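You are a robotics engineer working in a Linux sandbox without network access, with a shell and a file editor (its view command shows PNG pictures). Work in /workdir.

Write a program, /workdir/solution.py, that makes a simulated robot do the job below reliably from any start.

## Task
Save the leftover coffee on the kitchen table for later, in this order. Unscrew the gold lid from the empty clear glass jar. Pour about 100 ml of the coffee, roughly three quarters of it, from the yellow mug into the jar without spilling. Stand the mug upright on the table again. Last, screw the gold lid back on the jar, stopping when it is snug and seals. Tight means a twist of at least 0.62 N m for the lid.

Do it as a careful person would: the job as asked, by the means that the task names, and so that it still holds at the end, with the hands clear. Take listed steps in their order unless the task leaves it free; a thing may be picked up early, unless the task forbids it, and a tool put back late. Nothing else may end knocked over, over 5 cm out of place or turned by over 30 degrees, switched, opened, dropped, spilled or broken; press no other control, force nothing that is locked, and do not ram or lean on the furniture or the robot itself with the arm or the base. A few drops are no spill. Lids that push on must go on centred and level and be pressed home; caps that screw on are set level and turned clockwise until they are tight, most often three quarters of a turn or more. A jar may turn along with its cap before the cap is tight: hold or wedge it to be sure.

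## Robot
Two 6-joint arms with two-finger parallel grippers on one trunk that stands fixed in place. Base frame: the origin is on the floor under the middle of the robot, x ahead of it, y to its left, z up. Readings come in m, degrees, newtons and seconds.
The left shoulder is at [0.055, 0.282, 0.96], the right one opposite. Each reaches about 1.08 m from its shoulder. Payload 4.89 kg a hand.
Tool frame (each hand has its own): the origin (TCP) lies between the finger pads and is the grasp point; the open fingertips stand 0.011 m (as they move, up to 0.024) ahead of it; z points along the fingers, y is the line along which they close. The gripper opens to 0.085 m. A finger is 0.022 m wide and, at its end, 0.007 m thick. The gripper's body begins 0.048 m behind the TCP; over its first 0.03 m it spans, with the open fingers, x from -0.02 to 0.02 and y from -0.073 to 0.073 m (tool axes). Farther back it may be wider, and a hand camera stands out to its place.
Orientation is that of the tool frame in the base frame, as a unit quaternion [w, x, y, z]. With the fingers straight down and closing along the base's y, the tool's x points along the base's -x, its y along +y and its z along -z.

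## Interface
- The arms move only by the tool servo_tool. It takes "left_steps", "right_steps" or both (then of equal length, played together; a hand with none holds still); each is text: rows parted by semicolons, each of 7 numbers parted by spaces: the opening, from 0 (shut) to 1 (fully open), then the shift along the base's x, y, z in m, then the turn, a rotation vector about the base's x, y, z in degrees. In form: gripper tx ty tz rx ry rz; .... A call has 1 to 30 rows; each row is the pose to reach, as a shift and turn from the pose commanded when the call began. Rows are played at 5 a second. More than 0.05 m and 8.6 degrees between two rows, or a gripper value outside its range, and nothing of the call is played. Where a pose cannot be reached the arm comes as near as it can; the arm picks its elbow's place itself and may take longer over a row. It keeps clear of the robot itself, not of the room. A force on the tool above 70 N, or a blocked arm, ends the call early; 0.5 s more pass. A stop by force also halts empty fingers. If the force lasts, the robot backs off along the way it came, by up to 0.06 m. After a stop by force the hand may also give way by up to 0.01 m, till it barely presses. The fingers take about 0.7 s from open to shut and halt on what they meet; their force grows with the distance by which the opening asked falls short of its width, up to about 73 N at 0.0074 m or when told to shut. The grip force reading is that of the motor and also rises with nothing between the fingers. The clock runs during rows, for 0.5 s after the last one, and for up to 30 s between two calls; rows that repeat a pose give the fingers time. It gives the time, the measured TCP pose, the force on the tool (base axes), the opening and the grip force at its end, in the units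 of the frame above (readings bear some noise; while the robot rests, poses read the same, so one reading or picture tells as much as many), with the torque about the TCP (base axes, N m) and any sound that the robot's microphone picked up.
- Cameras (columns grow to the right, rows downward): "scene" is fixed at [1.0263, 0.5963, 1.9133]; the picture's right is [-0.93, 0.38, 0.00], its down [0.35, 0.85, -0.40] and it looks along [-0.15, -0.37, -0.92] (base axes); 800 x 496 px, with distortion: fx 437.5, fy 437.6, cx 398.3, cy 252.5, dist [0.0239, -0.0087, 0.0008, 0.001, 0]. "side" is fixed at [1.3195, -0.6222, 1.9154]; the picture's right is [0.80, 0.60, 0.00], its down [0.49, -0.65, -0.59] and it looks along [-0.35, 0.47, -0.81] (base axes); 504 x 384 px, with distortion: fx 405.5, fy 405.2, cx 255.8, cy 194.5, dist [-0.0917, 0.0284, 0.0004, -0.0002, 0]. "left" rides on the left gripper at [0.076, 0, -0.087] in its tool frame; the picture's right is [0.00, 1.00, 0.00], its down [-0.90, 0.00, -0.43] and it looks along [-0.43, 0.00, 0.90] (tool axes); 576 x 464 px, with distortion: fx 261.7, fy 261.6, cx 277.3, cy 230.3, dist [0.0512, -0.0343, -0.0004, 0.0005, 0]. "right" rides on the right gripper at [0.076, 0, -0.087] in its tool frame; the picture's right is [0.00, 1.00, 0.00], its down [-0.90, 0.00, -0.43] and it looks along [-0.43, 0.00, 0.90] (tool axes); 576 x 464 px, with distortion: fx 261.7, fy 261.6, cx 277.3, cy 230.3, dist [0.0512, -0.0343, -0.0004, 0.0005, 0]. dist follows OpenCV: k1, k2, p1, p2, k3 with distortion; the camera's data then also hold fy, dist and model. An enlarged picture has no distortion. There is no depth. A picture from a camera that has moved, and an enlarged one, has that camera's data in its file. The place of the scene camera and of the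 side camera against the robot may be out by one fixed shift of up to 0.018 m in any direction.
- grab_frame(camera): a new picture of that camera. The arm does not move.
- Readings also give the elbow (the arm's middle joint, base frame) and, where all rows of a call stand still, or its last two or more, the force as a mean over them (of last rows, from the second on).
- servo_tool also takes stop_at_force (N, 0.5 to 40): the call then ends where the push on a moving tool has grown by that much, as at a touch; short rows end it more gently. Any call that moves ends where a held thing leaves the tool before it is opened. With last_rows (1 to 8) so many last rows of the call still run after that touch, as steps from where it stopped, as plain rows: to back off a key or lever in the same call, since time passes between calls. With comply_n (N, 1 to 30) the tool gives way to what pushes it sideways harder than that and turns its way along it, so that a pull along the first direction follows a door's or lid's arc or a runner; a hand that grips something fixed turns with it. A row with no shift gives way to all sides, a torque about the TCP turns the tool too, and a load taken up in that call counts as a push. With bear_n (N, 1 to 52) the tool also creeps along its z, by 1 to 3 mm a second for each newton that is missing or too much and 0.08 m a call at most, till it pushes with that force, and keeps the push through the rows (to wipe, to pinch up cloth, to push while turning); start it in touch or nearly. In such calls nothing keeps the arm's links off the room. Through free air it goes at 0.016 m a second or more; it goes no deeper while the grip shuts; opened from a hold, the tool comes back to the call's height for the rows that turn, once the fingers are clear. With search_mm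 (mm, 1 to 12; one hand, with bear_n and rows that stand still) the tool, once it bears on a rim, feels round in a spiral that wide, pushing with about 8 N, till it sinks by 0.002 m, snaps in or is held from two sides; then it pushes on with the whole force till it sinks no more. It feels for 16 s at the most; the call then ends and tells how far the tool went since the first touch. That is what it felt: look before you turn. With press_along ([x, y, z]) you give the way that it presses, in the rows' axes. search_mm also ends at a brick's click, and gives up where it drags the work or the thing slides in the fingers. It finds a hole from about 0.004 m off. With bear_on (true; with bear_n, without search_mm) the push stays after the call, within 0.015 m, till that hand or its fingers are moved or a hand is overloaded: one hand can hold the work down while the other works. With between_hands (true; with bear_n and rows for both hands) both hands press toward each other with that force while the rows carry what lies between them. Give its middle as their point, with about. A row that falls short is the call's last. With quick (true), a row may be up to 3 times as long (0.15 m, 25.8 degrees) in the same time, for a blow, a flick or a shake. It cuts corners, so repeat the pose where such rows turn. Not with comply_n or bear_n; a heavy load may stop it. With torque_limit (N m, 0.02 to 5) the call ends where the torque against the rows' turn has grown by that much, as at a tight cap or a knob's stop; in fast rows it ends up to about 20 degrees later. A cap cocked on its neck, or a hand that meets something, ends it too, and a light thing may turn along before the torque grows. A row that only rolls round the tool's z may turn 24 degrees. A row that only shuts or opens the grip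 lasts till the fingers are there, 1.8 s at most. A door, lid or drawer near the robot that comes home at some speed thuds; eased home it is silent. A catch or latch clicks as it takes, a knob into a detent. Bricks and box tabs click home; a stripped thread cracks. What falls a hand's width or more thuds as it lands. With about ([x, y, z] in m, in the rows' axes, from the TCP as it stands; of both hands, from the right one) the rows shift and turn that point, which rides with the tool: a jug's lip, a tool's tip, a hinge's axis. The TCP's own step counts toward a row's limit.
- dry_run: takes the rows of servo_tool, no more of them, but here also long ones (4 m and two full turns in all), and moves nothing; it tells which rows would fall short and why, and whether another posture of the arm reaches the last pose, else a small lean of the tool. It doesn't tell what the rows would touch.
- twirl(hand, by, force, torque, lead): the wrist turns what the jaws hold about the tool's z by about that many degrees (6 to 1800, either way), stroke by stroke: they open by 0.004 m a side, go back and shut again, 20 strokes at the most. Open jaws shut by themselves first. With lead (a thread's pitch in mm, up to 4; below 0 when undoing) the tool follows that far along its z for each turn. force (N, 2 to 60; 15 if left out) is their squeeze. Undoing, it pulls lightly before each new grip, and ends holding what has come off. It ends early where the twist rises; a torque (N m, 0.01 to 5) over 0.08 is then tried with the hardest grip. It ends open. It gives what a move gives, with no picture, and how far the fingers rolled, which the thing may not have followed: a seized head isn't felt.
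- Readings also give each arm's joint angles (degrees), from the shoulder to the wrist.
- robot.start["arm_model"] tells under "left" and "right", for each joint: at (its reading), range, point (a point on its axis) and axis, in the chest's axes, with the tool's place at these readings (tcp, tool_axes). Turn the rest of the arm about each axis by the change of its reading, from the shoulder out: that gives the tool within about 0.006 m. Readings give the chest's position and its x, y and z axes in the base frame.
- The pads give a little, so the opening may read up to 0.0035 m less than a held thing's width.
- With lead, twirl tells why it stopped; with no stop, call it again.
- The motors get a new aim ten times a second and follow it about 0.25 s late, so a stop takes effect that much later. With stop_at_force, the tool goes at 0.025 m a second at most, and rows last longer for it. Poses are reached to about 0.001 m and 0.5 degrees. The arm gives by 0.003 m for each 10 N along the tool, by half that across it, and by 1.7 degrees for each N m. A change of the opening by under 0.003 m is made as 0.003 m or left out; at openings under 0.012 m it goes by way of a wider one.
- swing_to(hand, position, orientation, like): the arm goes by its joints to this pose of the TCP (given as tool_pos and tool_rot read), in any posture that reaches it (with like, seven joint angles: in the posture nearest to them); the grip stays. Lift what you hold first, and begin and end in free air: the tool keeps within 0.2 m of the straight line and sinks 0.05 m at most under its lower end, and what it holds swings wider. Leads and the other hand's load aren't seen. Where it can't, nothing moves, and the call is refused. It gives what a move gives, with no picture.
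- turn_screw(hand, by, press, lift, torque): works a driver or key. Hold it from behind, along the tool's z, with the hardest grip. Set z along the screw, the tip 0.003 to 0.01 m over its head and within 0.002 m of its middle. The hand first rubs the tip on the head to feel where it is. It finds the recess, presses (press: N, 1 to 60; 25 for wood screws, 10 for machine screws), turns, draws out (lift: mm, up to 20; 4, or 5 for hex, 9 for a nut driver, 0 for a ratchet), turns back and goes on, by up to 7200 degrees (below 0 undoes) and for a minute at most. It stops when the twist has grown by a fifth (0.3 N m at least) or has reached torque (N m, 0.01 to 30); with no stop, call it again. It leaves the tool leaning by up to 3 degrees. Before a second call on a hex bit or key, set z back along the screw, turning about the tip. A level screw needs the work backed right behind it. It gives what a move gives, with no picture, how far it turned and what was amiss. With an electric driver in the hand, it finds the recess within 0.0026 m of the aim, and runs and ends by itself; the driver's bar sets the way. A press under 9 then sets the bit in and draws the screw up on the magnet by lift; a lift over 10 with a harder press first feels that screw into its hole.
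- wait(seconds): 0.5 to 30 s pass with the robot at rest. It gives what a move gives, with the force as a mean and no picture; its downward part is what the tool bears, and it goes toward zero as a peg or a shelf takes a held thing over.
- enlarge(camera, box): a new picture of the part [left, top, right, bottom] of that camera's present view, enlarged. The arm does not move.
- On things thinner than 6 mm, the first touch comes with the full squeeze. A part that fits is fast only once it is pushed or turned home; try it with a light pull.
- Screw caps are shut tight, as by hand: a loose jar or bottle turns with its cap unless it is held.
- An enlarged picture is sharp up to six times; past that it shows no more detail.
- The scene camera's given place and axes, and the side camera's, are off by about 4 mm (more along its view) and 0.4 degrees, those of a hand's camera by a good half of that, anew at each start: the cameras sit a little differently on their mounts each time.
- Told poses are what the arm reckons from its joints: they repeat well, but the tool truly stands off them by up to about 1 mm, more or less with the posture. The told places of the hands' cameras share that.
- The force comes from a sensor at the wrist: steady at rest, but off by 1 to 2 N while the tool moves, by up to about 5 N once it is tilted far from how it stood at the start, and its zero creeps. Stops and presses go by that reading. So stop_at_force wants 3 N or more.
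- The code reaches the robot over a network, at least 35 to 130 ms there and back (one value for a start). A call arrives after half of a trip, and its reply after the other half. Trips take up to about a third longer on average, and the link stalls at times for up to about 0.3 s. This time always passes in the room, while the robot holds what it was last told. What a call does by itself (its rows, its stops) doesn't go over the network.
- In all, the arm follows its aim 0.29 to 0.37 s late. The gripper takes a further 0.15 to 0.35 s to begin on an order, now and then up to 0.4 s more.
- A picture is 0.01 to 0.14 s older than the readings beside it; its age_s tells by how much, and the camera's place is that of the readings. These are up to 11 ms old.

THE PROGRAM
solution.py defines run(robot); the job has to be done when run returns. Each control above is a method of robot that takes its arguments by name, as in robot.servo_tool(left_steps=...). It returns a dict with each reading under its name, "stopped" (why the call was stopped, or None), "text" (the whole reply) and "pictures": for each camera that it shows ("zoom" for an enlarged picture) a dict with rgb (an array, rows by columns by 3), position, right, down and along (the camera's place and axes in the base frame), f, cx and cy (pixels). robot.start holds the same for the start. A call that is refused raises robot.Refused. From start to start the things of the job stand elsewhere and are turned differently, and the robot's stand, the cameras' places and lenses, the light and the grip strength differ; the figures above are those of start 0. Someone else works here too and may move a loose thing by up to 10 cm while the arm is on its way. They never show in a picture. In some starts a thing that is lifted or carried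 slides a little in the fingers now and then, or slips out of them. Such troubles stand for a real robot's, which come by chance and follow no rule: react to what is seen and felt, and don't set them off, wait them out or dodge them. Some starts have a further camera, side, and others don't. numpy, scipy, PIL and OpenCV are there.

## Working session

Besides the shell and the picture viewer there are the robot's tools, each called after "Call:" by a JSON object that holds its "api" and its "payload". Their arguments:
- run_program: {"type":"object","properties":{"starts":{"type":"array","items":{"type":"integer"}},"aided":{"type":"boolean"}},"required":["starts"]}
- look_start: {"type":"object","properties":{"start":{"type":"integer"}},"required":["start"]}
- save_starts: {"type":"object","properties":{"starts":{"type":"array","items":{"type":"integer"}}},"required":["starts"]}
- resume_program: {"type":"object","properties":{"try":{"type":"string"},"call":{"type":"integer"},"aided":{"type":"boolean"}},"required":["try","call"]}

Start 0 reads:
t: 0.0
left_tool_pos: [0.5908, 0.2676, 1.0845]
left_tool_rot: [0.0, 0.0, 1.0, 0.0]
left_ft_force: [0.0, 0.0, 0.0]
left_torque: [0.0, 0.0, 0.0]
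left_opening: 0.0853
left_grasp_force: 0.1
left_joint angles: [2.0, 6.4, 0.0, 91.8, 98.2, 90.0, 2.0]
left_elbow: [0.107, 0.411, 1.382]
right_tool_pos: [0.5431, -0.1381, 1.108]
right_tool_rot: [0.0, 0.0, 1.0, 0.0]
right_ft_force: [0.0, 0.0, 0.0]
right_torque: [0.0, 0.0, 0.0]
right_opening: 0.0853
right_grasp_force: 0.0
right_joint angles: [16.4, 7.1, 0.0, 87.5, 94.6, 90.0, 16.4]
right_elbow: [0.1079, -0.3986, 1.3818]
chest position: [-0.0001, -0.0001, 0.96]
chest axes: [[1.0, -0.0004, 0.0], [0.0004, 1.0, 0.0], [0.0, 0.0, 1.0]]
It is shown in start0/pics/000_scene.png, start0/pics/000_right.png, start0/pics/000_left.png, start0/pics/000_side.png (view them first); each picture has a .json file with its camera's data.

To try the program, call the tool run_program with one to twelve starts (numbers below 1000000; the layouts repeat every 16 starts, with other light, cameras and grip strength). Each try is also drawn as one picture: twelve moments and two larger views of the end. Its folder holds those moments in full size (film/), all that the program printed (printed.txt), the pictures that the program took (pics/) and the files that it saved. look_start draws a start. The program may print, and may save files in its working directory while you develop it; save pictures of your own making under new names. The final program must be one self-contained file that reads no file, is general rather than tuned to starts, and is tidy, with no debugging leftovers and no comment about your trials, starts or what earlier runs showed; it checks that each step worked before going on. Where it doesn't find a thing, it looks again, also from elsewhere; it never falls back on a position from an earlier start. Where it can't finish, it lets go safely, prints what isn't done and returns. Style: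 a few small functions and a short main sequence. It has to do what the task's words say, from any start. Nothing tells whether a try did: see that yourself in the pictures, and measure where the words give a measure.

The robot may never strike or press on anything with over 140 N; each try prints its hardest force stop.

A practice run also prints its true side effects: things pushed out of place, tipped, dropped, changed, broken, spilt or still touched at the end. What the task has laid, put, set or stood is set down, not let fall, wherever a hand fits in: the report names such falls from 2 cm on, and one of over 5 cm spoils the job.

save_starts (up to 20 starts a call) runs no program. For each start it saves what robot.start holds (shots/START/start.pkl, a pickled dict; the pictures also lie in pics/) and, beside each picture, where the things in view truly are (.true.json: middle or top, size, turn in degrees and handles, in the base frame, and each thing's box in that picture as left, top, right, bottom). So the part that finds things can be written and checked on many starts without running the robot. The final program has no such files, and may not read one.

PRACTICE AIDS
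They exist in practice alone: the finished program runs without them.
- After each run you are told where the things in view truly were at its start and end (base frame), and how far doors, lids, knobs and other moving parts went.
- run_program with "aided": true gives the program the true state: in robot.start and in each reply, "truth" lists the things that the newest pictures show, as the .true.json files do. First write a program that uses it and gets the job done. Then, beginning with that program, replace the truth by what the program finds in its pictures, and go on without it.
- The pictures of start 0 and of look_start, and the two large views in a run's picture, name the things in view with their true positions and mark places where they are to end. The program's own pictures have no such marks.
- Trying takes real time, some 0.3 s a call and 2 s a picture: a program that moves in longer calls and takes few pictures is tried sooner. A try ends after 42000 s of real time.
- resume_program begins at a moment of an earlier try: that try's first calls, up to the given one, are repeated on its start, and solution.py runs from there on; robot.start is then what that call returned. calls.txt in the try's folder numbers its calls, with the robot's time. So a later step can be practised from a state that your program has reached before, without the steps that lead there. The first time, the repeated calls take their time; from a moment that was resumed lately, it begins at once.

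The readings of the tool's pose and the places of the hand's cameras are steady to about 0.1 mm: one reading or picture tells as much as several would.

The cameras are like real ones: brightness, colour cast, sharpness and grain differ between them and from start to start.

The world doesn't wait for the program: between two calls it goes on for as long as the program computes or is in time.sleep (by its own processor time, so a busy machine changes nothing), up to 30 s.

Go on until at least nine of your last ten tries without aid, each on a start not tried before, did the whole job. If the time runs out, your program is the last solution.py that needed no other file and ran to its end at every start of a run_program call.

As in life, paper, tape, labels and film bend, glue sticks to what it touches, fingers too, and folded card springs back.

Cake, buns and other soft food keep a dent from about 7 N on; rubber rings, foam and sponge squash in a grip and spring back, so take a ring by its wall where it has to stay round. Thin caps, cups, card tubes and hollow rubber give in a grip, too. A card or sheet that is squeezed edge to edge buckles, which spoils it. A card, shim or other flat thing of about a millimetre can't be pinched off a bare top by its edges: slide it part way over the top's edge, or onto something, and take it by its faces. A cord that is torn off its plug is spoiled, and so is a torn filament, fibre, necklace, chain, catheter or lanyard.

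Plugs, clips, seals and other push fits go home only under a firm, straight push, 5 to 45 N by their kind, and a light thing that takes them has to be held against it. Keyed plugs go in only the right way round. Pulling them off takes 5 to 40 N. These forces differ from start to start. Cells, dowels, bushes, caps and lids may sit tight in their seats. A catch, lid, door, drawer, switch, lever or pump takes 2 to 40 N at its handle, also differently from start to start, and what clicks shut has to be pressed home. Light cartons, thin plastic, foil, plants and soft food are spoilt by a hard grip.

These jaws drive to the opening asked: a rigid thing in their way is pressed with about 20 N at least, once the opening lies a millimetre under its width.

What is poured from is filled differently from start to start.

```bash
cd /workdir; ls -laR . | head -50; cat start0/pics/*.json; nproc; free -g; python3 -c "import cv2, scipy, numpy; print(cv2.__version__, scipy.__version__, numpy.__version__)"
```

```text
.:
total 16
drwxr-xr-x  4 agent agent 4096 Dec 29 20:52 .
drwxr-xr-x 22 root  root  4096 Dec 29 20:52 ..
drwxr-xr-x  2 agent agent 4096 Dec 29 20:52 pics
drwxr-xr-x  3 agent agent 4096 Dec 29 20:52 start0

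./pics:
total 8
drwxr-xr-x 2 agent agent 4096 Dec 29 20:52 .
drwxr-xr-x 4 agent agent 4096 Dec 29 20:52 ..

./start0:
total 12
drwxr-xr-x 3 agent agent 4096 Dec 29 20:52 .
drwxr-xr-x 4 agent agent 4096 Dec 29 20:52 ..
drwxr-xr-x 2 agent agent 4096 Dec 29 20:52 pics

./start0/pics:
total 1616
drwxr-xr-x 2 agent agent   4096 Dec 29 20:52 .
drwxr-xr-x 3 agent agent   4096 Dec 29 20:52 ..
-rw-r--r-- 1 agent agent    275 Jan  1  1970 000_left.json
-rw-r--r-- 1 agent agent 331565 Jan  1  1970 000_left.png
-rw-r--r-- 1 agent agent    273 Jan  1  1970 000_right.json
-rw-r--r-- 1 agent agent 361271 Jan  1  1970 000_right.png
-rw-r--r-- 1 agent agent    274 Jan  1  1970 000_scene.json
-rw-r--r-- 1 agent agent 596413 Jan  1  1970 000_scene.png
-rw-r--r-- 1 agent agent    275 Jan  1  1970 000_side.json
-rw-r--r-- 1 agent agent 331783 Jan  1  1970 000_side.png
{"position": [0.5144, 0.2672, 1.1704], "right": [0.002, 1.0, -0.0007], "down": [0.9025, -0.0015, 0.4307], "along": [0.4307, -0.0014, -0.9025], "f": 261.7, "cx": 277.3, "cy": 230.3, "fy": 261.6, "dist": [0.0512, -0.0343, -0.0004, 0.0005, 0], "model": "radial", "age_s": 0.051}{"position": [0.4675, -0.1377, 1.195], "right": [0.0026, 1.0, -0.0006], "down": [0.9024, -0.002, 0.431], "along": [0.431, -0.0016, -0.9024], "f": 261.7, "cx": 277.3, "cy": 230.3, "fy": 261.6, "dist": [0.0512, -0.0343, -0.0004, 0.0005, 0], "model": "radial", "age_s": 0.053}{"position": [1.0263, 0.5963, 1.9133], "right": [-0.9262, 0.3771, 0.0], "down": [0.3455, 0.8487, -0.4005], "along": [-0.151, -0.3709, -0.9163], "f": 437.5, "cx": 398.3, "cy": 252.5, "fy": 437.6, "dist": [0.0239, -0.0087, 0.0008, 0.001, 0], "model": "radial", "age_s": 0.098}{"position": [1.3195, -0.6222, 1.9154], "right": [0.7993, 0.6009, 0.0], "down": [0.487, -0.6478, -0.5858], "along": [-0.352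, 0.4682, -0.8105], "f": 405.5, "cx": 255.8, "cy": 194.5, "fy": 405.2, "dist": [-0.0917, 0.0284, 0.0004, -0.0002, 0], "model": "radial", "age_s": 0.094}2
               total        used        free      shared  buff/cache   available
Mem:               3           0           3           0           0           3
Swap:              0           0           0
4.12.0 1.16.1 2.3.5
```

View /workdir/start0/pics/000_scene.png

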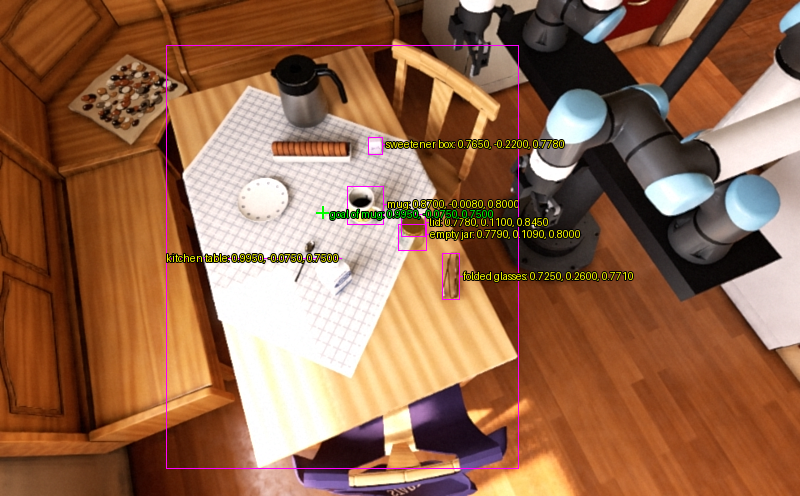

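View /workdir/start0/pics/000_right.png

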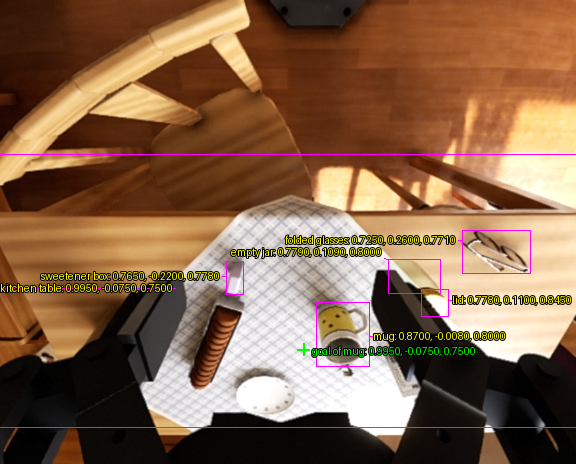

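View /workdir/start0/pics/000_left.png

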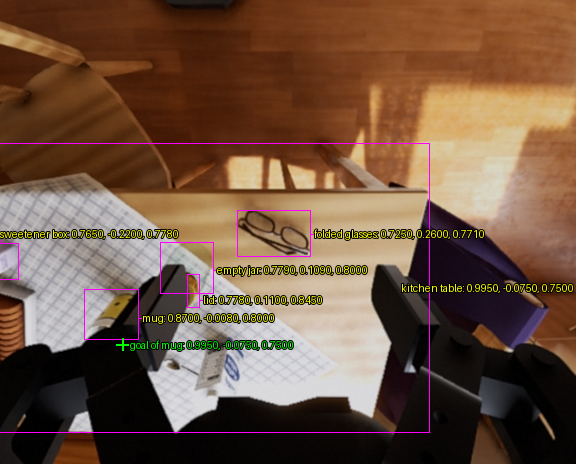

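View /workdir/start0/pics/000_side.png

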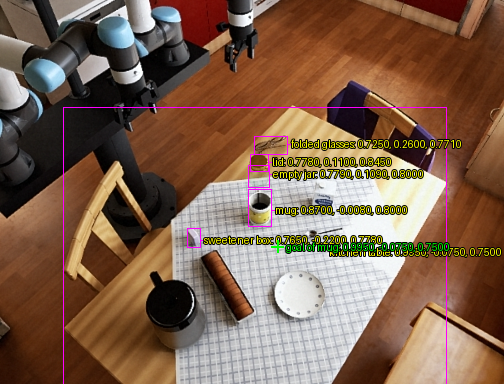

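Call:
{"api": "save_starts", "payload": {"starts": [0,1,2,3,4,5,6,7,8,9,10,11,12,13,14,15]}}

```text
shots/0: start.pkl, pics/000_scene.true.json, pics/000_right.true.json, pics/000_left.true.json, pics/000_side.true.json
shots/1: start.pkl, pics/000_scene.true.json, pics/000_right.true.json, pics/000_left.true.json, pics/000_side.true.json
shots/2: start.pkl, pics/000_scene.true.json, pics/000_right.true.json, pics/000_left.true.json, pics/000_side.true.json
shots/3: start.pkl, pics/000_scene.true.json, pics/000_right.true.json, pics/000_left.true.json, pics/000_side.true.json
shots/4: start.pkl, pics/000_scene.true.json, pics/000_right.true.json, pics/000_left.true.json, pics/000_side.true.json
shots/5: start.pkl, pics/000_scene.true.json, pics/000_right.true.json, pics/000_left.true.json, pics/000_side.true.json
shots/6: start.pkl, pics/000_scene.true.json, pics/000_right.true.json, pics/000_left.true.json, pics/000_side.true.json
shots/7: start.pkl, pics/000_scene.true.json, pics/000_right.true.json, pics/000_left.true.json, pics/000_side.true.json
shots/8: start.pkl, pics/000_scene.true.json, pics/000_right.true.json, pics/000_left.true.json, pics/000_side.true.json
shots/9: start.pkl, pics/000_scene.true.json, pics/000_right.true.json, pics/000_left.true.json, pics/000_side.true.json
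shots/10: start.pkl, pics/000_scene.true.json, pics/000_right.true.json, pics/000_left.true.json, pics/000_side.true.json
shots/11: start.pkl, pics/000_scene.true.json, pics/000_right.true.json, pics/000_left.true.json, pics/000_side.true.json
shots/12: start.pkl, pics/000_scene.true.json, pics/000_right.true.json, pics/000_left.true.json, pics/000_side.true.json
shots/13: start.pkl, pics/000_scene.true.json, pics/000_right.true.json, pics/000_left.true.json, pics/000_side.true.json
shots/14: start.pkl, pics/000_scene.true.json, pics/000_right.true.json, pics/000_left.true.json, pics/000_side.true.json
shots/15: start.pkl, pics/000_scene.true.json, pics/000_right.true.json, pics/000_left.true.json, pics/000_side.true.json
```

```bash
cd /workdir; ls -R shots/0; cat shots/0/pics/000_scene.true.json; python3 -c "
import pickle
d=pickle.load(open('shots/0/start.pkl','rb'))
for k,v in d.items():
    if k=='pictures':
        for c,p in v.items(): print(c,{a:(b if a!='rgb' else b.shape) for a,b in p.items()})
    else: print(repr(k),v)
"
```

```text
shots/0:
pics
start.pkl

shots/0/pics:
000_left.json
000_left.png
000_left.true.json
000_right.json
000_right.png
000_right.true.json
000_scene.json
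000_scene.png
000_scene.true.json
000_side.json
000_side.png
000_side.true.json
{"time_s": 0.0, "things": [{"name": "empty jar", "centre": [0.779, 0.109, 0.8], "size": [0.074, 0.074, 0.098], "yaw": 85.0, "tilt": 1, "foot_top_z": [0.751, 0.85], "box": [398, 224, 426, 250]}, {"name": "mug", "centre": [0.87, -0.008, 0.8], "size": [0.105, 0.074, 0.098], "yaw": 130.0, "tilt": 0, "foot_top_z": [0.751, 0.849], "box": [347, 186, 383, 224]}, {"name": "kitchen table", "top": [0.995, -0.075, 0.75], "size": [0.64, 1.14], "yaw": 180.0, "box": [166, 45, 518, 468]}, {"name": "folded glasses", "centre": [0.725, 0.26, 0.771], "size": [0.138, 0.05, 0.041], "yaw": -118.0, "tilt": 0, "foot_top_z": [0.75, 0.791], "box": [442, 253, 459, 299]}, {"name": "lid", "centre": [0.778, 0.11, 0.845], "size": [0.063, 0.062, 0.015], "yaw": 85.0, "tilt": 1, "foot_top_z": [0.837, 0.853], "box": [401, 214, 425, 236]}, {"name": "sweetener box", "centre": [0.765, -0.22, 0.778], "size": [0.04, 0.022, 0.055], "yaw": 165.0, "tilt": 0, "foot_top_z": [0.751, 0.806], "box": [368, 137, 382, 154]}]}'stopped' None
'text' t: 0.0
left_tool_pos: [0.5908, 0.2676, 1.0845]
left_tool_rot: [0.0, 0.0, 1.0, 0.0]
left_ft_force: [0.0, 0.0, 0.0]
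left_torque: [0.0, 0.0, 0.0]
left_opening: 0.0853
left_grasp_force: 0.1
left_joint angles: [2.0, 6.4, 0.0, 91.8, 98.2, 90.0, 2.0]
left_elbow: [0.107, 0.411, 1.382]
right_tool_pos: [0.5431, -0.1381, 1.108]
right_tool_rot: [0.0, 0.0, 1.0, 0.0]
right_ft_force: [0.0, 0.0, 0.0]
right_torque: [0.0, 0.0, 0.0]
right_opening: 0.0853
right_grasp_force: 0.0
right_joint angles: [16.4, 7.1, 0.0, 87.5, 94.6, 90.0, 16.4]
right_elbow: [0.1079, -0.3986, 1.3818]
chest position: [-0.0001, -0.0001, 0.96]
chest axes: [[1.0, -0.0004, 0.0], [0.0004, 1.0, 0.0], [0.0, 0.0, 1.0]]
't' 0.0
'left_tool_pos' [0.5908, 0.2676, 1.0845]
'left_tool_rot' [0.0, 0.0, 1.0, 0.0]
'left_ft_force' [0.0, 0.0, 0.0]
'left_torque' [0.0, 0.0, 0.0]
'left_opening' 0.0853
'left_grasp_force' 0.1
'left_joint angles' [2.0, 6.4, 0.0, 91.8, 98.2, 90.0, 2.0]
'left_elbow' [0.107, 0.411, 1.382]
'right_tool_pos' [0.5431, -0.1381, 1.108]
'right_tool_rot' [0.0, 0.0, 1.0, 0.0]
'right_ft_force' [0.0, 0.0, 0.0]
'right_torque' [0.0, 0.0, 0.0]
'right_opening' 0.0853
'right_grasp_force' 0.0
'right_joint angles' [16.4, 7.1, 0.0, 87.5, 94.6, 90.0, 16.4]
'right_elbow' [0.1079, -0.3986, 1.3818]
'chest position' [-0.0001, -0.0001, 0.96]
'chest axes' [[1.0, -0.0004, 0.0], [0.0004, 1.0, 0.0], [0.0, 0.0, 1.0]]
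scene {'position': array([1.0263, 0.5963, 1.9133]), 'right': array([-0.9262,  0.3771,  0.    ]), 'down': array([ 0.3455,  0.8487, -0.4005]), 'along': array([-0.151 , -0.3709, -0.9163]), 'f': 437.5, 'cx': 398.3, 'cy': 252.5, 'fy': 437.6, 'dist': array([ 0.0239, -0.0087,  0.0008,  0.001 ,  0.    ]), 'model': 'radial', 'age_s': 0.098, 'rgb': (496, 800, 3)}
right {'position': array([ 0.4675, -0.1377,  1.195 ]), 'right': array([ 2.6e-03,  1.0e+00, -6.0e-04]), 'down': array([ 0.9024, -0.002 ,  0.431 ]), 'along': array([ 0.431 , -0.0016, -0.9024]), 'f': 261.7, 'cx': 277.3, 'cy': 230.3, 'fy': 261.6, 'dist': array([ 0.0512, -0.0343, -0.0004,  0.0005,  0.    ]), 'model': 'radial', 'age_s': 0.053, 'rgb': (464, 576, 3)}
left {'position': array([0.5144, 0.2672, 1.1704]), 'right': array([ 2.e-03,  1.e+00, -7.e-04]), 'down': array([ 0.9025, -0.0015,  0.4307]), 'along': array([ 0.4307, -0.0014, -0.9025]), 'f': 261.7, 'cx': 277.3, 'cy': 230.3, 'fy': 261.6, 'dist': array([ 0.0512, -0.0343, -0.0004,  0.0005,  0.    ]), 'model': 'radial', 'age_s': 0.051, 'rgb': (464, 576, 3)}
side {'position': array([ 1.3195, -0.6222,  1.9154]), 'right': array([0.7993, 0.6009, 0.    ]), 'down': array([ 0.487 , -0.6478, -0.5858]), 'along': array([-0.352 ,  0.4682, -0.8105]), 'f': 405.5, 'cx': 255.8, 'cy': 194.5, 'fy': 405.2, 'dist': array([-0.0917,  0.0284,  0.0004, -0.0002,  0.    ]), 'model': 'radial', 'age_s': 0.094, 'rgb': (384, 504, 3)}
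'arm_model' {'left': {'at': [1.97, 6.43, 0.0, 91.75, 98.19, 90.01, 1.96], 'range': [[-170.0, 170.0], [-95.0, 112.0], [0.0, 0.0], [2.0, 164.0], [-66.0, 273.0], [-170.0, 170.0], [-175.0, 175.0]], 'point': [[0.06, 0.42, 0.0], [0.0553, 0.2821, 0.0], [0.0553, 0.2821, 0.0], [0.1073, 0.4114, 0.4223], [0.4951, 0.398, 0.3666], [0.4907, 0.2711, 0.3666], [0.5907, 0.2677, 0.2666]], 'axis': [[0.0, 0.0, -1.0], [0.0344, 0.9994, 0.0], [0.0, 0.0, 0.0], [0.0344, 0.9994, 0.0], [-0.0344, -0.9994, 0.0], [0.9994, -0.0344, 0.0002], [-0.0002, -0.0001, 1.0]], 'slides': [False, False, False, False, False, False, False], 'tcp': [0.5907, 0.2677, 0.1245], 'tool_axes': [[-1.0, 0.0001, -0.0002], [0.0001, 1.0, 0.0001], [0.0002, 0.0001, -1.0]]}, 'right': {'at': [16.41, 7.08, 0.0, 87.54, 94.65, 89.99, 16.43], 'range': [[-170.0, 170.0], [-95.0, 112.0], [0.0, 0.0], [2.0, 164.0], [-66.0, 273.0], [-170.0, 170.0], [-175.0, 175.0]], 'point': [[0.06, -0.42, 0.0], [0.021, -0.2876, 0.0], [0.021, -0.2876, 0.0], [0.1083, -0.3985, 0.4218], [0.4831, -0.2881, 0.3901], [0.4472, -0.1663, 0.3901], [0.5432, -0.138, 0.2902]], 'axis': [[0.0, 0.0, 1.0], [-0.2825, 0.9593, 0.0], [0.0, 0.0, 0.0], [-0.2825, 0.9593, 0.0], [0.2825, -0.9593, 0.0], [-0.9593, -0.2825, -0.0003], [0.0002, 0.0003, -1.0]], 'slides': [False, False, False, False, False, False, False], 'tcp': [0.5432, -0.1379, 0.1481], 'tool_axes': [[-1.0, 0.0004, -0.0002], [0.0004, 1.0, 0.0003], [0.0002, 0.0003, -1.0]]}}
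```

```bash
cd /workdir; cat > summ.py <<'E'
import json,pickle,sys,glob,os
import numpy as np
for s in map(int,sys.argv[1:]):
    d=pickle.load(open(f'shots/{s}/start.pkl','rb'))
    th={}
    for f in glob.glob(f'shots/{s}/pics/*.true.json'):
        for t in json.load(open(f))['things']: th[t['name']]=t
    print('==',s,list(d['pictures']),'L',d['left_tool_pos'],'R',d['right_tool_pos'],'chest',d['chest position'], d['chest axes'][0])
    print('   scene',d['pictures']['scene']['position'],d['pictures']['scene']['rgb'].shape,d['pictures']['scene']['f'],d['pictures']['left']['rgb'].shape,d['pictures']['left']['f'])
    for n,t in sorted(th.items()):
        print('    ',n,t.get('centre',t.get('top')),t['size'],t['yaw'],t.get('foot_top_z'), {k:v for k,v in t.items() if k not in('name','centre','top','size','yaw','foot_top_z','box','tilt')})
E
python3 summ.py $(seq 0 15)
python3 -c "
from PIL import Image
for k in range(4):
    im=Image.new('RGB',(1600,992))
    for i in range(4):
        im.paste(Image.open(f'shots/{4*k+i}/pics/000_scene.png').resize((800,496)),((i%2)*800,(i//2)*496))
    im.save(f'pics/m{k}.png')
"
```

```text
== 0 ['scene', 'right', 'left', 'side'] L [0.5908, 0.2676, 1.0845] R [0.5431, -0.1381, 1.108] chest [-0.0001, -0.0001, 0.96] [1.0, -0.0004, 0.0]
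   scene [1.0263 0.5963 1.9133] (496, 800, 3) 437.5 (464, 576, 3) 261.7
     empty jar [0.779, 0.109, 0.8] [0.074, 0.074, 0.098] 85.0 [0.751, 0.85] {}
     folded glasses [0.725, 0.26, 0.771] [0.138, 0.05, 0.041] -118.0 [0.75, 0.791] {}
     kitchen table [0.995, -0.075, 0.75] [0.64, 1.14] 180.0 None {}
     lid [0.778, 0.11, 0.845] [0.063, 0.062, 0.015] 85.0 [0.837, 0.853] {}
     mug [0.87, -0.008, 0.8] [0.105, 0.074, 0.098] 130.0 [0.751, 0.849] {}
     sweetener box [0.765, -0.22, 0.778] [0.04, 0.022, 0.055] 165.0 [0.751, 0.806] {}
== 1 ['scene', 'right', 'left', 'side'] L [0.6426, 0.2395, 1.0856] R [0.5254, -0.195, 1.1668] chest [-0.0, 0.0, 0.96] [1.0, -0.0004, 0.0]
   scene [ 1.0369 -1.0107  1.6221] (496, 800, 3) 508.0 (464, 576, 3) 261.7
     empty jar [0.803, 0.106, 0.8] [0.074, 0.074, 0.098] 178.0 [0.751, 0.849] {}
     folded glasses [0.675, 0.26, 0.771] [0.138, 0.05, 0.041] -118.0 [0.75, 0.791] {}
     kitchen table [0.945, -0.075, 0.75] [0.64, 1.14] 180.0 None {}
     lid [0.803, 0.106, 0.845] [0.063, 0.062, 0.015] 178.0 [0.837, 0.852] {}
     milk carton [0.97, 0.15, 0.809] [0.066, 0.058, 0.116] -155.0 [0.751, 0.867] {}
     mug [0.82, -0.008, 0.8] [0.105, 0.074, 0.098] 130.0 [0.751, 0.849] {}
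     sweetener box [0.715, -0.22, 0.778] [0.04, 0.022, 0.055] 165.0 [0.751, 0.806] {}
== 2 ['scene', 'right', 'left', 'side'] L [0.6197, 0.3149, 1.1479] R [0.5077, -0.2376, 1.1801] chest [0.0, -0.0001, 0.96] [1.0, -0.0004, 0.0]
   scene [1.152  0.8118 1.6234] (496, 800, 3) 397.1 (464, 576, 3) 261.7
     empty jar [0.795, 0.062, 0.8] [0.074, 0.074, 0.098] 179.0 [0.751, 0.85] {}
     folded glasses [0.725, 0.21, 0.771] [0.138, 0.05, 0.041] -118.0 [0.75, 0.791] {}
     kitchen table [0.995, -0.125, 0.75] [0.64, 1.14] 180.0 None {}
     lid [0.795, 0.062, 0.845] [0.063, 0.062, 0.015] 179.0 [0.838, 0.853] {}
     mug [0.87, -0.058, 0.8] [0.105, 0.074, 0.098] 130.0 [0.751, 0.849] {}
== 3 ['scene', 'right', 'left', 'side'] L [0.563, 0.287, 1.1635] R [0.6069, -0.2838, 1.0872] chest [-0.0001, -0.0001, 0.96] [1.0, -0.0004, 0.0]
   scene [ 1.3075 -0.9128  1.6519] (496, 800, 3) 567.0 (464, 576, 3) 261.7
     biscuit [0.92, -0.288, 0.778] [0.017, 0.048, 0.048] 158.0 [0.753, 0.804] {}
     empty jar [0.69, 0.09, 0.8] [0.074, 0.074, 0.098] -90.0 [0.749, 0.851] {}
     folded glasses [0.675, 0.26, 0.771] [0.138, 0.05, 0.041] -118.0 [0.75, 0.791] {}Traceback (most recent call last):
  File "/workdir/summ.py", line 11, in <module>
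    print('    ',n,t.get('centre',t.get('top')),t['size'],t['yaw'],t.get('foot_top_z'), {k:v for k,v in t.items() if k not in('name','centre','top','size','yaw','foot_top_z','box','tilt')})
                                                ~^^^^^^^^
KeyError: 'size'
```

```bash
cd /workdir; sed -i "s/t\['size'\],t\['yaw'\]/t.get('size'),t.get('yaw')/" summ.py; python3 summ.py $(seq 3 15)
```

```text
== 3 ['scene', 'right', 'left', 'side'] L [0.563, 0.287, 1.1635] R [0.6069, -0.2838, 1.0872] chest [-0.0001, -0.0001, 0.96] [1.0, -0.0004, 0.0]
   scene [ 1.3075 -0.9128  1.6519] (496, 800, 3) 567.0 (464, 576, 3) 261.7
     biscuit [0.92, -0.288, 0.778] [0.017, 0.048, 0.048] 158.0 [0.753, 0.804] {}
     empty jar [0.69, 0.09, 0.8] [0.074, 0.074, 0.098] -90.0 [0.749, 0.851] {}
     folded glasses [0.675, 0.26, 0.771] [0.138, 0.05, 0.041] -118.0 [0.75, 0.791] {}
     jug lid [0.854, -0.446, 0.929] None None None {'handles': [[0.902, -0.414, 0.93]], 'moves': 'turns', 'axis': [-0.31, -0.95, 0.0], 'pivot': [0.814, -0.433, 0.931], 'now': -0.0, 'shut_open': [0.0, 75.0]}
     kitchen table [0.945, -0.075, 0.75] [0.64, 1.14] 180.0 None {}
     lid [0.688, 0.091, 0.845] [0.063, 0.062, 0.015] -90.0 [0.836, 0.854] {}
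     mug [0.82, -0.008, 0.8] [0.105, 0.074, 0.098] 130.0 [0.751, 0.849] {}
     sweetener box [0.715, -0.22, 0.778] [0.04, 0.022, 0.055] 165.0 [0.751, 0.806] {}
     thermal jug [0.837, -0.44, 0.84] [0.213, 0.144, 0.178] 162.0 [0.751, 0.93] {}
== 4 ['scene', 'right', 'left', 'side'] L [0.5969, 0.2228, 1.1496] R [0.5933, -0.2857, 1.1512] chest [0.0, -0.0001, 0.96] [1.0, -0.0004, 0.0]
   scene [ 1.2353 -0.881   1.7311] (496, 800, 3) 555.8 (464, 576, 3) 261.7
     biscuit [0.839, -0.256, 0.778] [0.017, 0.048, 0.048] 158.0 [0.753, 0.804] {}
     empty jar [0.686, 0.097, 0.8] [0.074, 0.074, 0.098] 172.0 [0.749, 0.85] {}
     folded glasses [0.675, 0.26, 0.771] [0.138, 0.05, 0.041] -118.0 [0.75, 0.791] {}
     jug lid [0.854, -0.446, 0.929] None None None {'handles': [[0.902, -0.414, 0.93]], 'moves': 'turns', 'axis': [-0.31, -0.95, 0.0], 'pivot': [0.814, -0.433, 0.931], 'now': -0.0, 'shut_open': [0.0, 75.0]}
     kitchen table [0.945, -0.075, 0.75] [0.64, 1.14] 180.0 None {}
     lid [0.685, 0.098, 0.845] [0.063, 0.062, 0.015] 172.0 [0.836, 0.853] {}
     mug [0.82, -0.008, 0.8] [0.105, 0.074, 0.098] 130.0 [0.751, 0.849] {}
     sweetener box [0.715, -0.22, 0.778] [0.04, 0.022, 0.055] 165.0 [0.751, 0.806] {}
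     thermal jug [0.837, -0.44, 0.84] [0.213, 0.144, 0.178] 162.0 [0.751, 0.93] {}
== 5 ['scene', 'right', 'left', 'side'] L [0.6364, 0.2837, 1.1181] R [0.5249, -0.1965, 1.1291] chest [-0.0, -0.0002, 0.9602] [1.0, -0.0004, 0.0]
   scene [1.565  0.3363 1.8461] (496, 800, 3) 413.7 (464, 576, 3) 261.7
     empty jar [0.747, 0.106, 0.8] [0.074, 0.074, 0.098] -83.0 [0.749, 0.85] {}
     folded glasses [0.725, 0.26, 0.771] [0.138, 0.05, 0.041] -118.0 [0.75, 0.791] {}
     kitchen table [0.995, -0.075, 0.75] [0.64, 1.14] 180.0 None {}
     lid [0.746, 0.107, 0.845] [0.063, 0.062, 0.015] -83.0 [0.836, 0.854] {}
     mug [0.87, -0.008, 0.8] [0.105, 0.074, 0.098] 130.0 [0.751, 0.849] {}
     sweetener box [0.765, -0.22, 0.778] [0.04, 0.022, 0.055] 165.0 [0.751, 0.806] {}
== 6 ['scene', 'right', 'left', 'side'] L [0.5248, 0.1973, 1.1269] R [0.5342, -0.1702, 1.0977] chest [-0.0, 0.0001, 0.9601] [1.0, -0.0004, 0.0]
   scene [0.9744 0.831  1.7203] (496, 800, 3) 515.1 (464, 576, 3) 261.7
     empty jar [0.818, 0.106, 0.8] [0.074, 0.074, 0.098] -179.0 [0.75, 0.85] {}
     folded glasses [0.775, 0.26, 0.771] [0.138, 0.05, 0.041] -118.0 [0.75, 0.791] {}
     kitchen table [1.045, -0.075, 0.75] [0.64, 1.14] 180.0 None {}
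     lid [0.817, 0.107, 0.845] [0.063, 0.062, 0.015] -179.0 [0.837, 0.854] {}
     mug [0.92, -0.008, 0.8] [0.105, 0.074, 0.098] 130.0 [0.751, 0.849] {}
     sweetener box [0.815, -0.22, 0.778] [0.04, 0.022, 0.055] 165.0 [0.751, 0.806] {}
== 7 ['scene', 'right', 'left', 'side'] L [0.6535, 0.4007, 1.089] R [0.5307, -0.1805, 1.1562] chest [0.0001, 0.0, 0.96] [1.0, 0.0, 0.0]
   scene [1.0284 0.7282 1.8063] (496, 800, 3) 415.7 (464, 576, 3) 261.7
     empty jar [0.69, 0.097, 0.8] [0.074, 0.074, 0.098] -3.0 [0.749, 0.85] {}
     folded glasses [0.675, 0.26, 0.771] [0.138, 0.05, 0.041] -118.0 [0.75, 0.791] {}
     kitchen table [0.945, -0.075, 0.75] [0.64, 1.14] -180.0 None {}
     lid [0.689, 0.098, 0.845] [0.063, 0.062, 0.015] -3.0 [0.836, 0.854] {}
     mug [0.82, -0.008, 0.8] [0.105, 0.074, 0.098] 130.0 [0.751, 0.849] {}
     sweetener box [0.715, -0.22, 0.778] [0.04, 0.022, 0.055] 165.0 [0.751, 0.806] {}
== 8 ['scene', 'right', 'left', 'side'] L [0.6491, 0.2394, 1.0795] R [0.6368, -0.3207, 1.1362] chest [-0.0001, 0.0002, 0.96] [1.0, -0.0004, 0.0]
   scene [ 1.0166 -0.9684  1.7759] (496, 800, 3) 488.7 (464, 576, 3) 261.7
     biscuit [0.905, -0.312, 0.778] [0.017, 0.048, 0.048] 158.0 [0.753, 0.804] {}
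     empty jar [0.742, 0.054, 0.8] [0.074, 0.074, 0.098] -6.0 [0.749, 0.85] {}
     folded glasses [0.725, 0.21, 0.771] [0.138, 0.05, 0.041] -118.0 [0.75, 0.791] {}
     jug lid [0.904, -0.496, 0.929] None None None {'handles': [[0.952, -0.464, 0.93]], 'moves': 'turns', 'axis': [-0.31, -0.95, 0.0], 'pivot': [0.864, -0.483, 0.931], 'now': -0.0, 'shut_open': [0.0, 75.0]}
     kitchen table [0.995, -0.125, 0.75] [0.64, 1.14] 180.0 None {}
     lid [0.741, 0.055, 0.845] [0.063, 0.062, 0.015] -6.0 [0.836, 0.854] {}
     mug [0.87, -0.058, 0.8] [0.105, 0.074, 0.098] 130.0 [0.751, 0.849] {}
     sweetener box [0.765, -0.27, 0.778] [0.04, 0.022, 0.055] 165.0 [0.751, 0.806] {}
     thermal jug [0.887, -0.49, 0.84] [0.213, 0.144, 0.178] 162.0 [0.751, 0.93] {}
== 9 ['scene', 'right', 'left', 'side'] L [0.6059, 0.3001, 1.0793] R [0.5358, -0.1645, 1.1019] chest [0.0001, -0.0001, 0.9601] [1.0, -0.0004, 0.0]
   scene [ 1.6064 -0.1918  1.8612] (496, 800, 3) 628.7 (464, 576, 3) 261.7
     biscuit [0.823, -0.249, 0.778] [0.017, 0.048, 0.048] 158.0 [0.753, 0.804] {}
     empty jar [0.695, 0.093, 0.8] [0.074, 0.074, 0.098] 80.0 [0.749, 0.851] {}
     folded glasses [0.675, 0.26, 0.771] [0.138, 0.05, 0.041] -118.0 [0.75, 0.791] {}
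     kitchen table [0.945, -0.075, 0.75] [0.64, 1.14] 180.0 None {}
     lid [0.694, 0.094, 0.845] [0.063, 0.062, 0.015] 80.0 [0.836, 0.854] {}
     mug [0.82, -0.008, 0.8] [0.105, 0.074, 0.098] 130.0 [0.751, 0.849] {}
     sweetener box [0.715, -0.22, 0.778] [0.04, 0.022, 0.055] 165.0 [0.751, 0.806] {}
== 10 ['scene', 'right', 'left', 'side'] L [0.5311, 0.2826, 1.1838] R [0.6178, -0.2959, 1.1521] chest [0.0, 0.0001, 0.9601] [1.0, -0.0004, 0.0]
   scene [ 1.2497 -1.2788  1.8227] (496, 800, 3) 649.5 (464, 576, 3) 261.7
     biscuit [0.857, -0.242, 0.778] [0.017, 0.048, 0.048] 158.0 [0.752, 0.804] {}
     empty jar [0.873, 0.111, 0.8] [0.074, 0.074, 0.098] -2.0 [0.751, 0.849] {}
     jug lid [0.904, -0.446, 0.929] None None None {'handles': [[0.952, -0.414, 0.93]], 'moves': 'turns', 'axis': [-0.31, -0.95, 0.0], 'pivot': [0.864, -0.433, 0.931], 'now': -0.0, 'shut_open': [0.0, 75.0]}
     kitchen table [0.995, -0.075, 0.75] [0.64, 1.14] 180.0 None {}
     mug [0.87, -0.008, 0.8] [0.105, 0.074, 0.098] 130.0 [0.751, 0.849] {}
     sweetener box [0.765, -0.22, 0.778] [0.04, 0.022, 0.055] 165.0 [0.751, 0.806] {}
== 11 ['scene', 'right', 'left', 'side'] L [0.5857, 0.2219, 1.1444] R [0.5221, -0.2031, 1.085] chest [0.0002, 0.0, 0.96] [1.0, -0.0004, 0.0]
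   scene [ 1.5197 -0.2636  1.9165] (496, 800, 3) 627.3 (464, 576, 3) 261.7
     biscuit [0.839, -0.256, 0.778] [0.017, 0.048, 0.048] 158.0 [0.753, 0.804] {}
     empty jar [0.715, 0.11, 0.8] [0.074, 0.074, 0.098] 179.0 [0.749, 0.851] {}
     folded glasses [0.675, 0.26, 0.771] [0.138, 0.05, 0.041] -118.0 [0.75, 0.791] {}
     jug lid [0.854, -0.446, 0.929] None None None {'handles': [[0.902, -0.414, 0.93]], 'moves': 'turns', 'axis': [-0.31, -0.95, 0.0], 'pivot': [0.814, -0.433, 0.931], 'now': -0.0, 'shut_open': [0.0, 75.0]}
     kitchen table [0.945, -0.075, 0.75] [0.64, 1.14] 180.0 None {}
     lid [0.714, 0.111, 0.845] [0.063, 0.062, 0.015] 179.0 [0.836, 0.854] {}
     mug [0.82, -0.008, 0.8] [0.105, 0.074, 0.098] 130.0 [0.751, 0.849] {}
     sweetener box [0.715, -0.22, 0.778] [0.04, 0.022, 0.055] 165.0 [0.751, 0.806] {}
== 12 ['scene', 'right', 'left', 'side'] L [0.5279, 0.2732, 1.083] R [0.5765, -0.2599, 1.1147] chest [-0.0002, -0.0002, 0.96] [1.0, -0.0004, 0.0]
   scene [ 1.2055 -1.0391  2.0954] (496, 800, 3) 667.0 (464, 576, 3) 261.7
     biscuit [0.872, -0.269, 0.778] [0.017, 0.048, 0.048] 158.0 [0.753, 0.804] {}
     empty jar [0.686, 0.096, 0.8] [0.074, 0.074, 0.098] 178.0 [0.749, 0.85] {}
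     folded glasses [0.675, 0.26, 0.771] [0.138, 0.05, 0.041] -118.0 [0.75, 0.791] {}
     jug lid [0.854, -0.446, 0.929] None None None {'handles': [[0.902, -0.414, 0.93]], 'moves': 'turns', 'axis': [-0.31, -0.95, 0.0], 'pivot': [0.814, -0.433, 0.931], 'now': -0.0, 'shut_open': [0.0, 75.0]}
     kitchen table [0.945, -0.075, 0.75] [0.64, 1.14] 180.0 None {}
     lid [0.685, 0.097, 0.845] [0.063, 0.062, 0.015] 178.0 [0.836, 0.854] {}
     mug [0.82, -0.008, 0.8] [0.105, 0.074, 0.098] 130.0 [0.751, 0.849] {}
     sweetener box [0.715, -0.22, 0.778] [0.04, 0.022, 0.055] 165.0 [0.751, 0.806] {}
     thermal jug [0.837, -0.44, 0.84] [0.213, 0.144, 0.178] 162.0 [0.751, 0.93] {}
== 13 ['scene', 'right', 'left', 'side'] L [0.5251, 0.196, 1.1809] R [0.6211, -0.238, 1.1164] chest [0.0001, 0.0, 0.96] [1.0, -0.0004, 0.0]
   scene [ 1.1714 -0.7274  1.8913] (496, 800, 3) 514.0 (464, 576, 3) 261.7
     biscuit [0.904, -0.282, 0.778] [0.017, 0.048, 0.048] 158.0 [0.753, 0.804] {}
     empty jar [0.688, 0.1, 0.8] [0.074, 0.074, 0.098] 76.0 [0.749, 0.85] {}
     folded glasses [0.675, 0.26, 0.771] [0.138, 0.05, 0.041] -118.0 [0.75, 0.791] {}
     jug lid [0.854, -0.446, 0.929] None None None {'handles': [[0.902, -0.414, 0.93]], 'moves': 'turns', 'axis': [-0.31, -0.95, 0.0], 'pivot': [0.814, -0.433, 0.931], 'now': -0.0, 'shut_open': [0.0, 75.0]}
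     kitchen table [0.945, -0.075, 0.75] [0.64, 1.14] 180.0 None {}
     lid [0.687, 0.101, 0.845] [0.063, 0.062, 0.015] 76.0 [0.836, 0.853] {}
     mug [0.82, -0.008, 0.8] [0.105, 0.074, 0.098] 130.0 [0.751, 0.849] {}
     sweetener box [0.715, -0.22, 0.778] [0.04, 0.022, 0.055] 165.0 [0.751, 0.806] {}
     thermal jug [0.837, -0.44, 0.84] [0.213, 0.144, 0.178] 162.0 [0.751, 0.93] {}
== 14 ['scene', 'right', 'left', 'side'] L [0.4807, 0.2873, 1.1567] R [0.5174, -0.2154, 1.1221] chest [-0.0, 0.0002, 0.9599] [1.0, -0.0004, 0.0]
   scene [ 1.1371 -0.7573  1.897 ] (496, 800, 3) 469.0 (464, 576, 3) 261.7
     empty jar [0.75, 0.096, 0.8] [0.074, 0.074, 0.098] -92.0 [0.749, 0.851] {}
     kitchen table [0.995, -0.075, 0.75] [0.64, 1.14] 180.0 None {}
     mug [0.87, -0.008, 0.8] [0.105, 0.074, 0.098] 130.0 [0.751, 0.849] {}
     sweetener box [0.765, -0.22, 0.778] [0.04, 0.022, 0.055] 165.0 [0.751, 0.806] {}
== 15 ['scene', 'right', 'left', 'side'] L [0.5904, 0.313, 1.1375] R [0.5139, -0.2227, 1.181] chest [-0.0003, 0.0, 0.96] [1.0, -0.0004, 0.0]
   scene [1.2818 0.7715 1.6465] (496, 800, 3) 375.8 (464, 576, 3) 261.7
     empty jar [0.813, 0.108, 0.8] [0.074, 0.074, 0.098] 96.0 [0.751, 0.849] {}
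     folded glasses [0.675, 0.26, 0.771] [0.138, 0.05, 0.041] -118.0 [0.75, 0.791] {}
     kitchen table [0.945, -0.075, 0.75] [0.64, 1.14] 180.0 None {}
     lid [0.813, 0.108, 0.845] [0.063, 0.062, 0.015] 96.0 [0.837, 0.852] {}
     mug [0.82, -0.008, 0.8] [0.105, 0.074, 0.098] 130.0 [0.751, 0.849] {}
     sweetener box [0.715, -0.22, 0.778] [0.04, 0.022, 0.055] 165.0 [0.751, 0.806] {}
```

View /workdir/pics/m0.png

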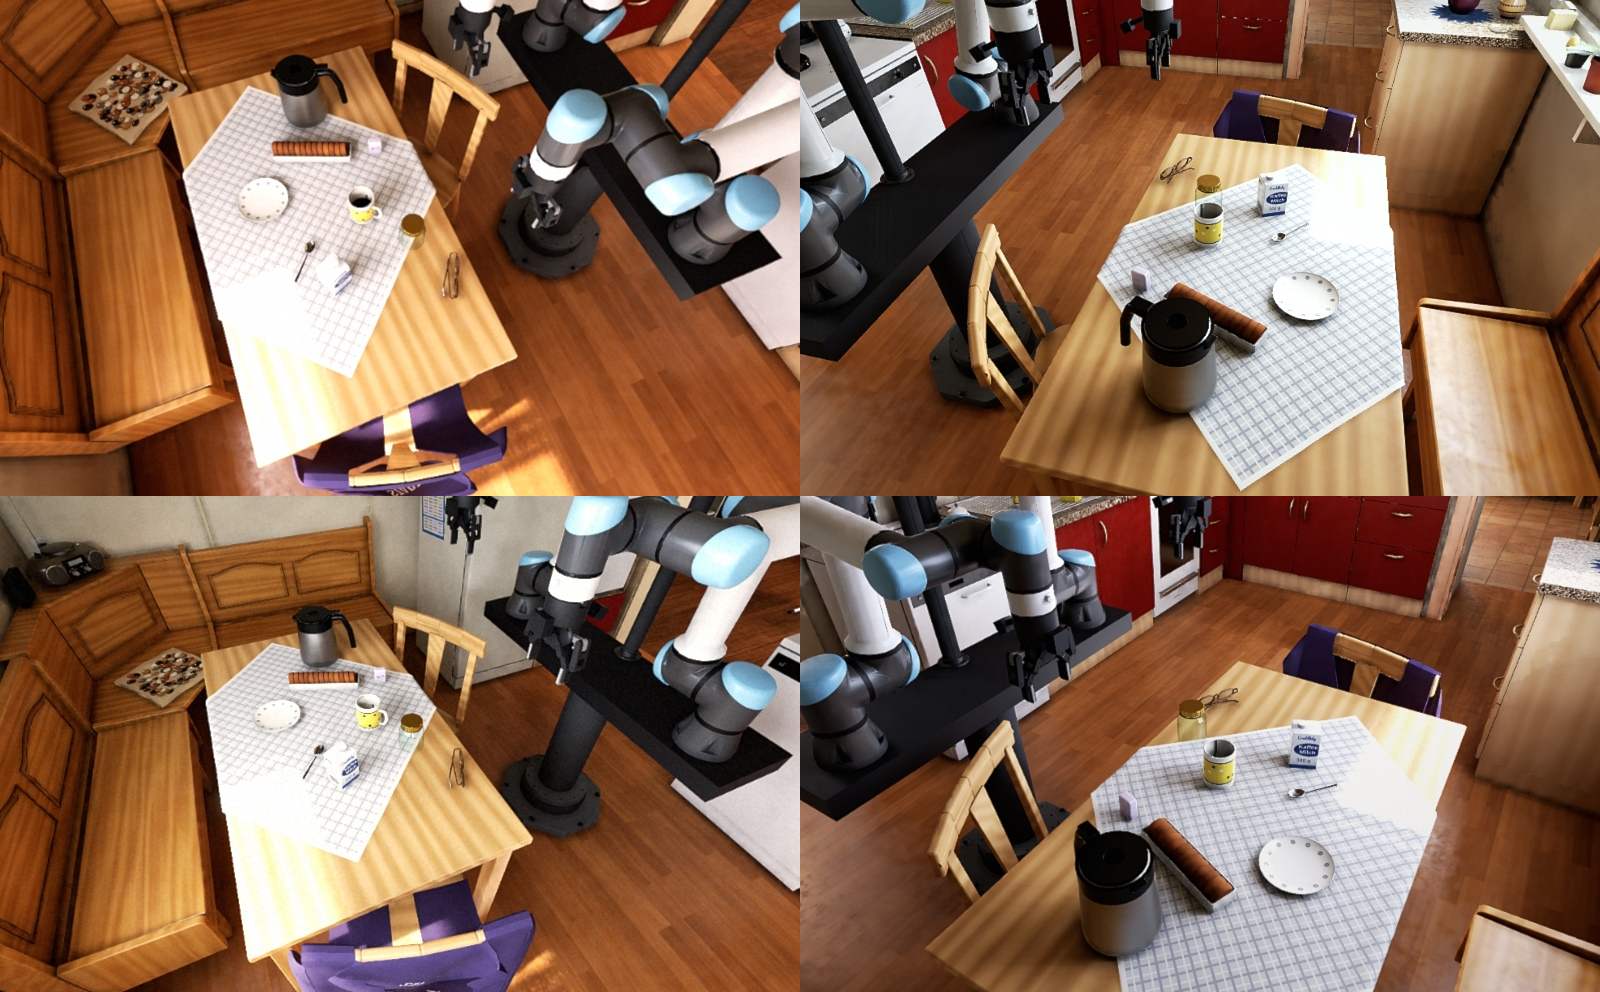

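View /workdir/pics/m1.png

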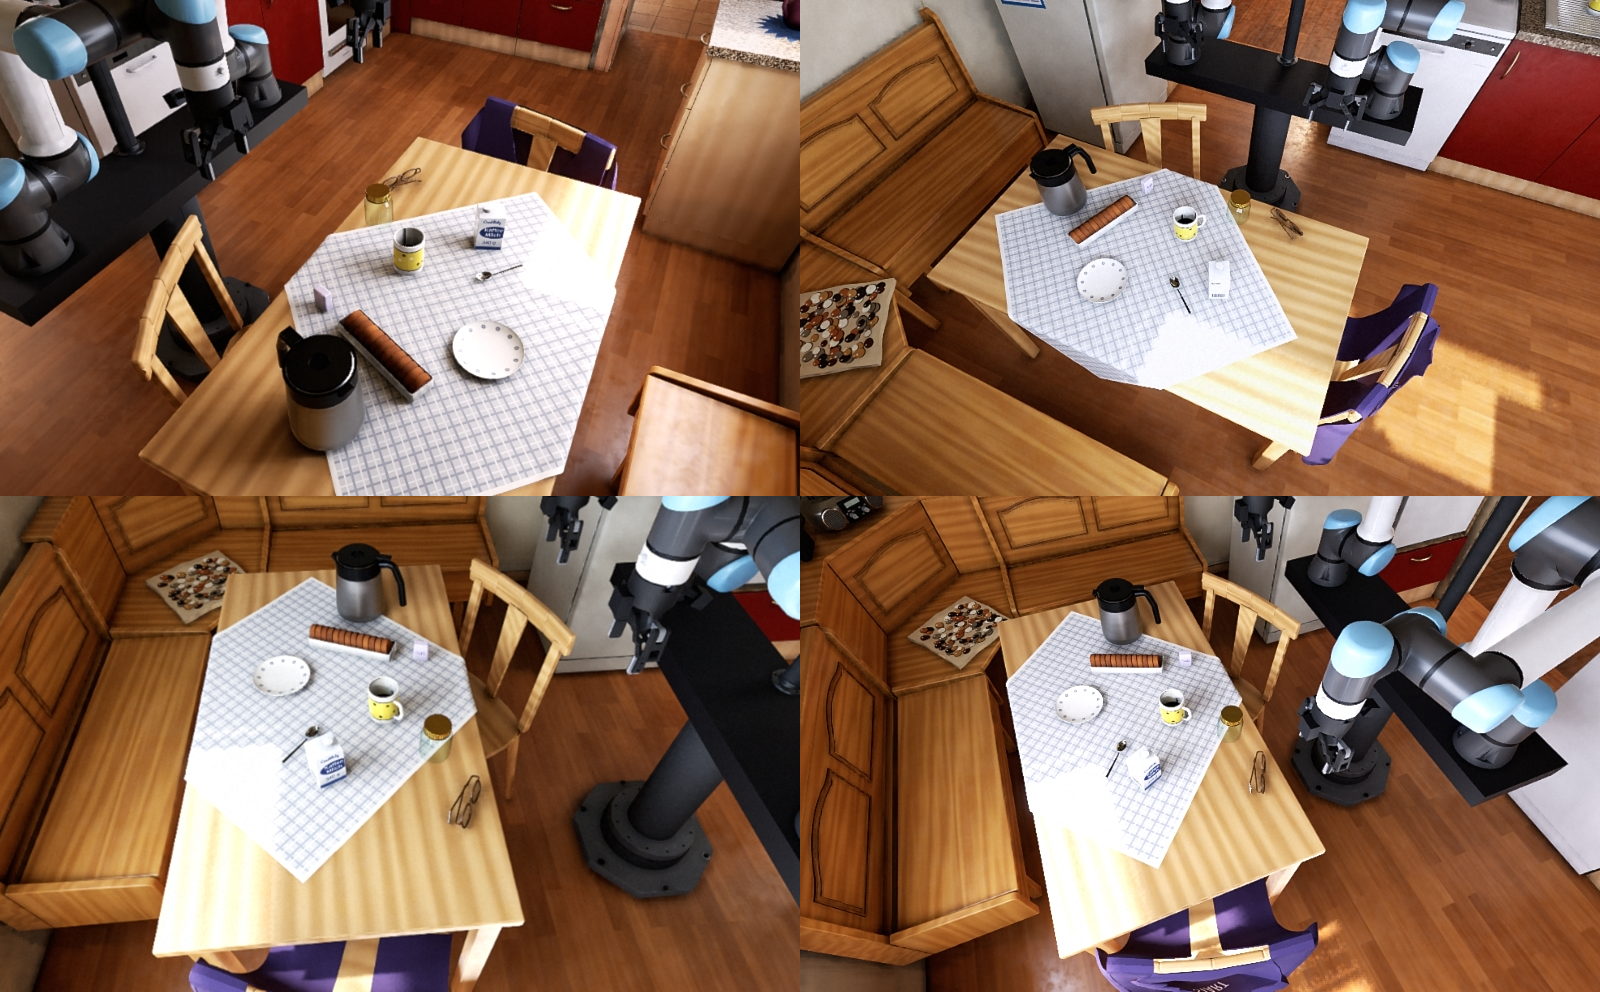

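```bash
cd /workdir; cat > solution.py <<'E'
import numpy as np, time
from scipy.spatial.transform import Rotation as Rot
def run(robot):
    s=robot.start
    print(s.keys()); print(s['truth'])
    th={t['name']:t for t in s['truth']}
    mug=np.array(th['mug']['centre']); jar=np.array(th['empty jar']['centre'])
    def rows(d,rv,n,g=1): return ';'.join(' '.join(f'{v:.5f}' for v in [g,*(np.array(d)*(i+1)/n),*(np.array(rv)*(i+1)/n)]) for i in range(n))
    d=mug+[0,0,0.17]-s['right_tool_pos']
    r=robot.servo_tool(right_steps=rows(d,[0,0,0],15))
    print(r.keys(), list(r['pictures'])); print(r['text']); print(r.get('truth'))
    r=robot.grab_frame(camera='right'); print(r.keys(), list(r['pictures'])); print(r['text'])
    r=robot.enlarge(camera='right',box=[180,130,380,330]); print(r['text'],{k:(v if k!='rgb' else v.shape) for k,v in r['pictures']['zoom'].items()})
    r=robot.enlarge(camera='scene',box=[330,170,460,270]); print(r['text'],{k:(v if k!='rgb' else v.shape) for k,v in r['pictures']['zoom'].items()})
    d=jar-mug
    r=robot.servo_tool(right_steps=rows(d,[0,0,0],8))
    r=robot.grab_frame(camera='right')
    for i in range(6):
        r=robot.wait(seconds=2); print(r['t'],r['left_ft_force'],r['right_ft_force'],r['left_torque'],r['right_torque'])
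    print(r['text'])
    r=robot.dry_run(right_steps='1 0.5 0 0 0 0 0'); print(r)
E
```

```text
(no output)
```

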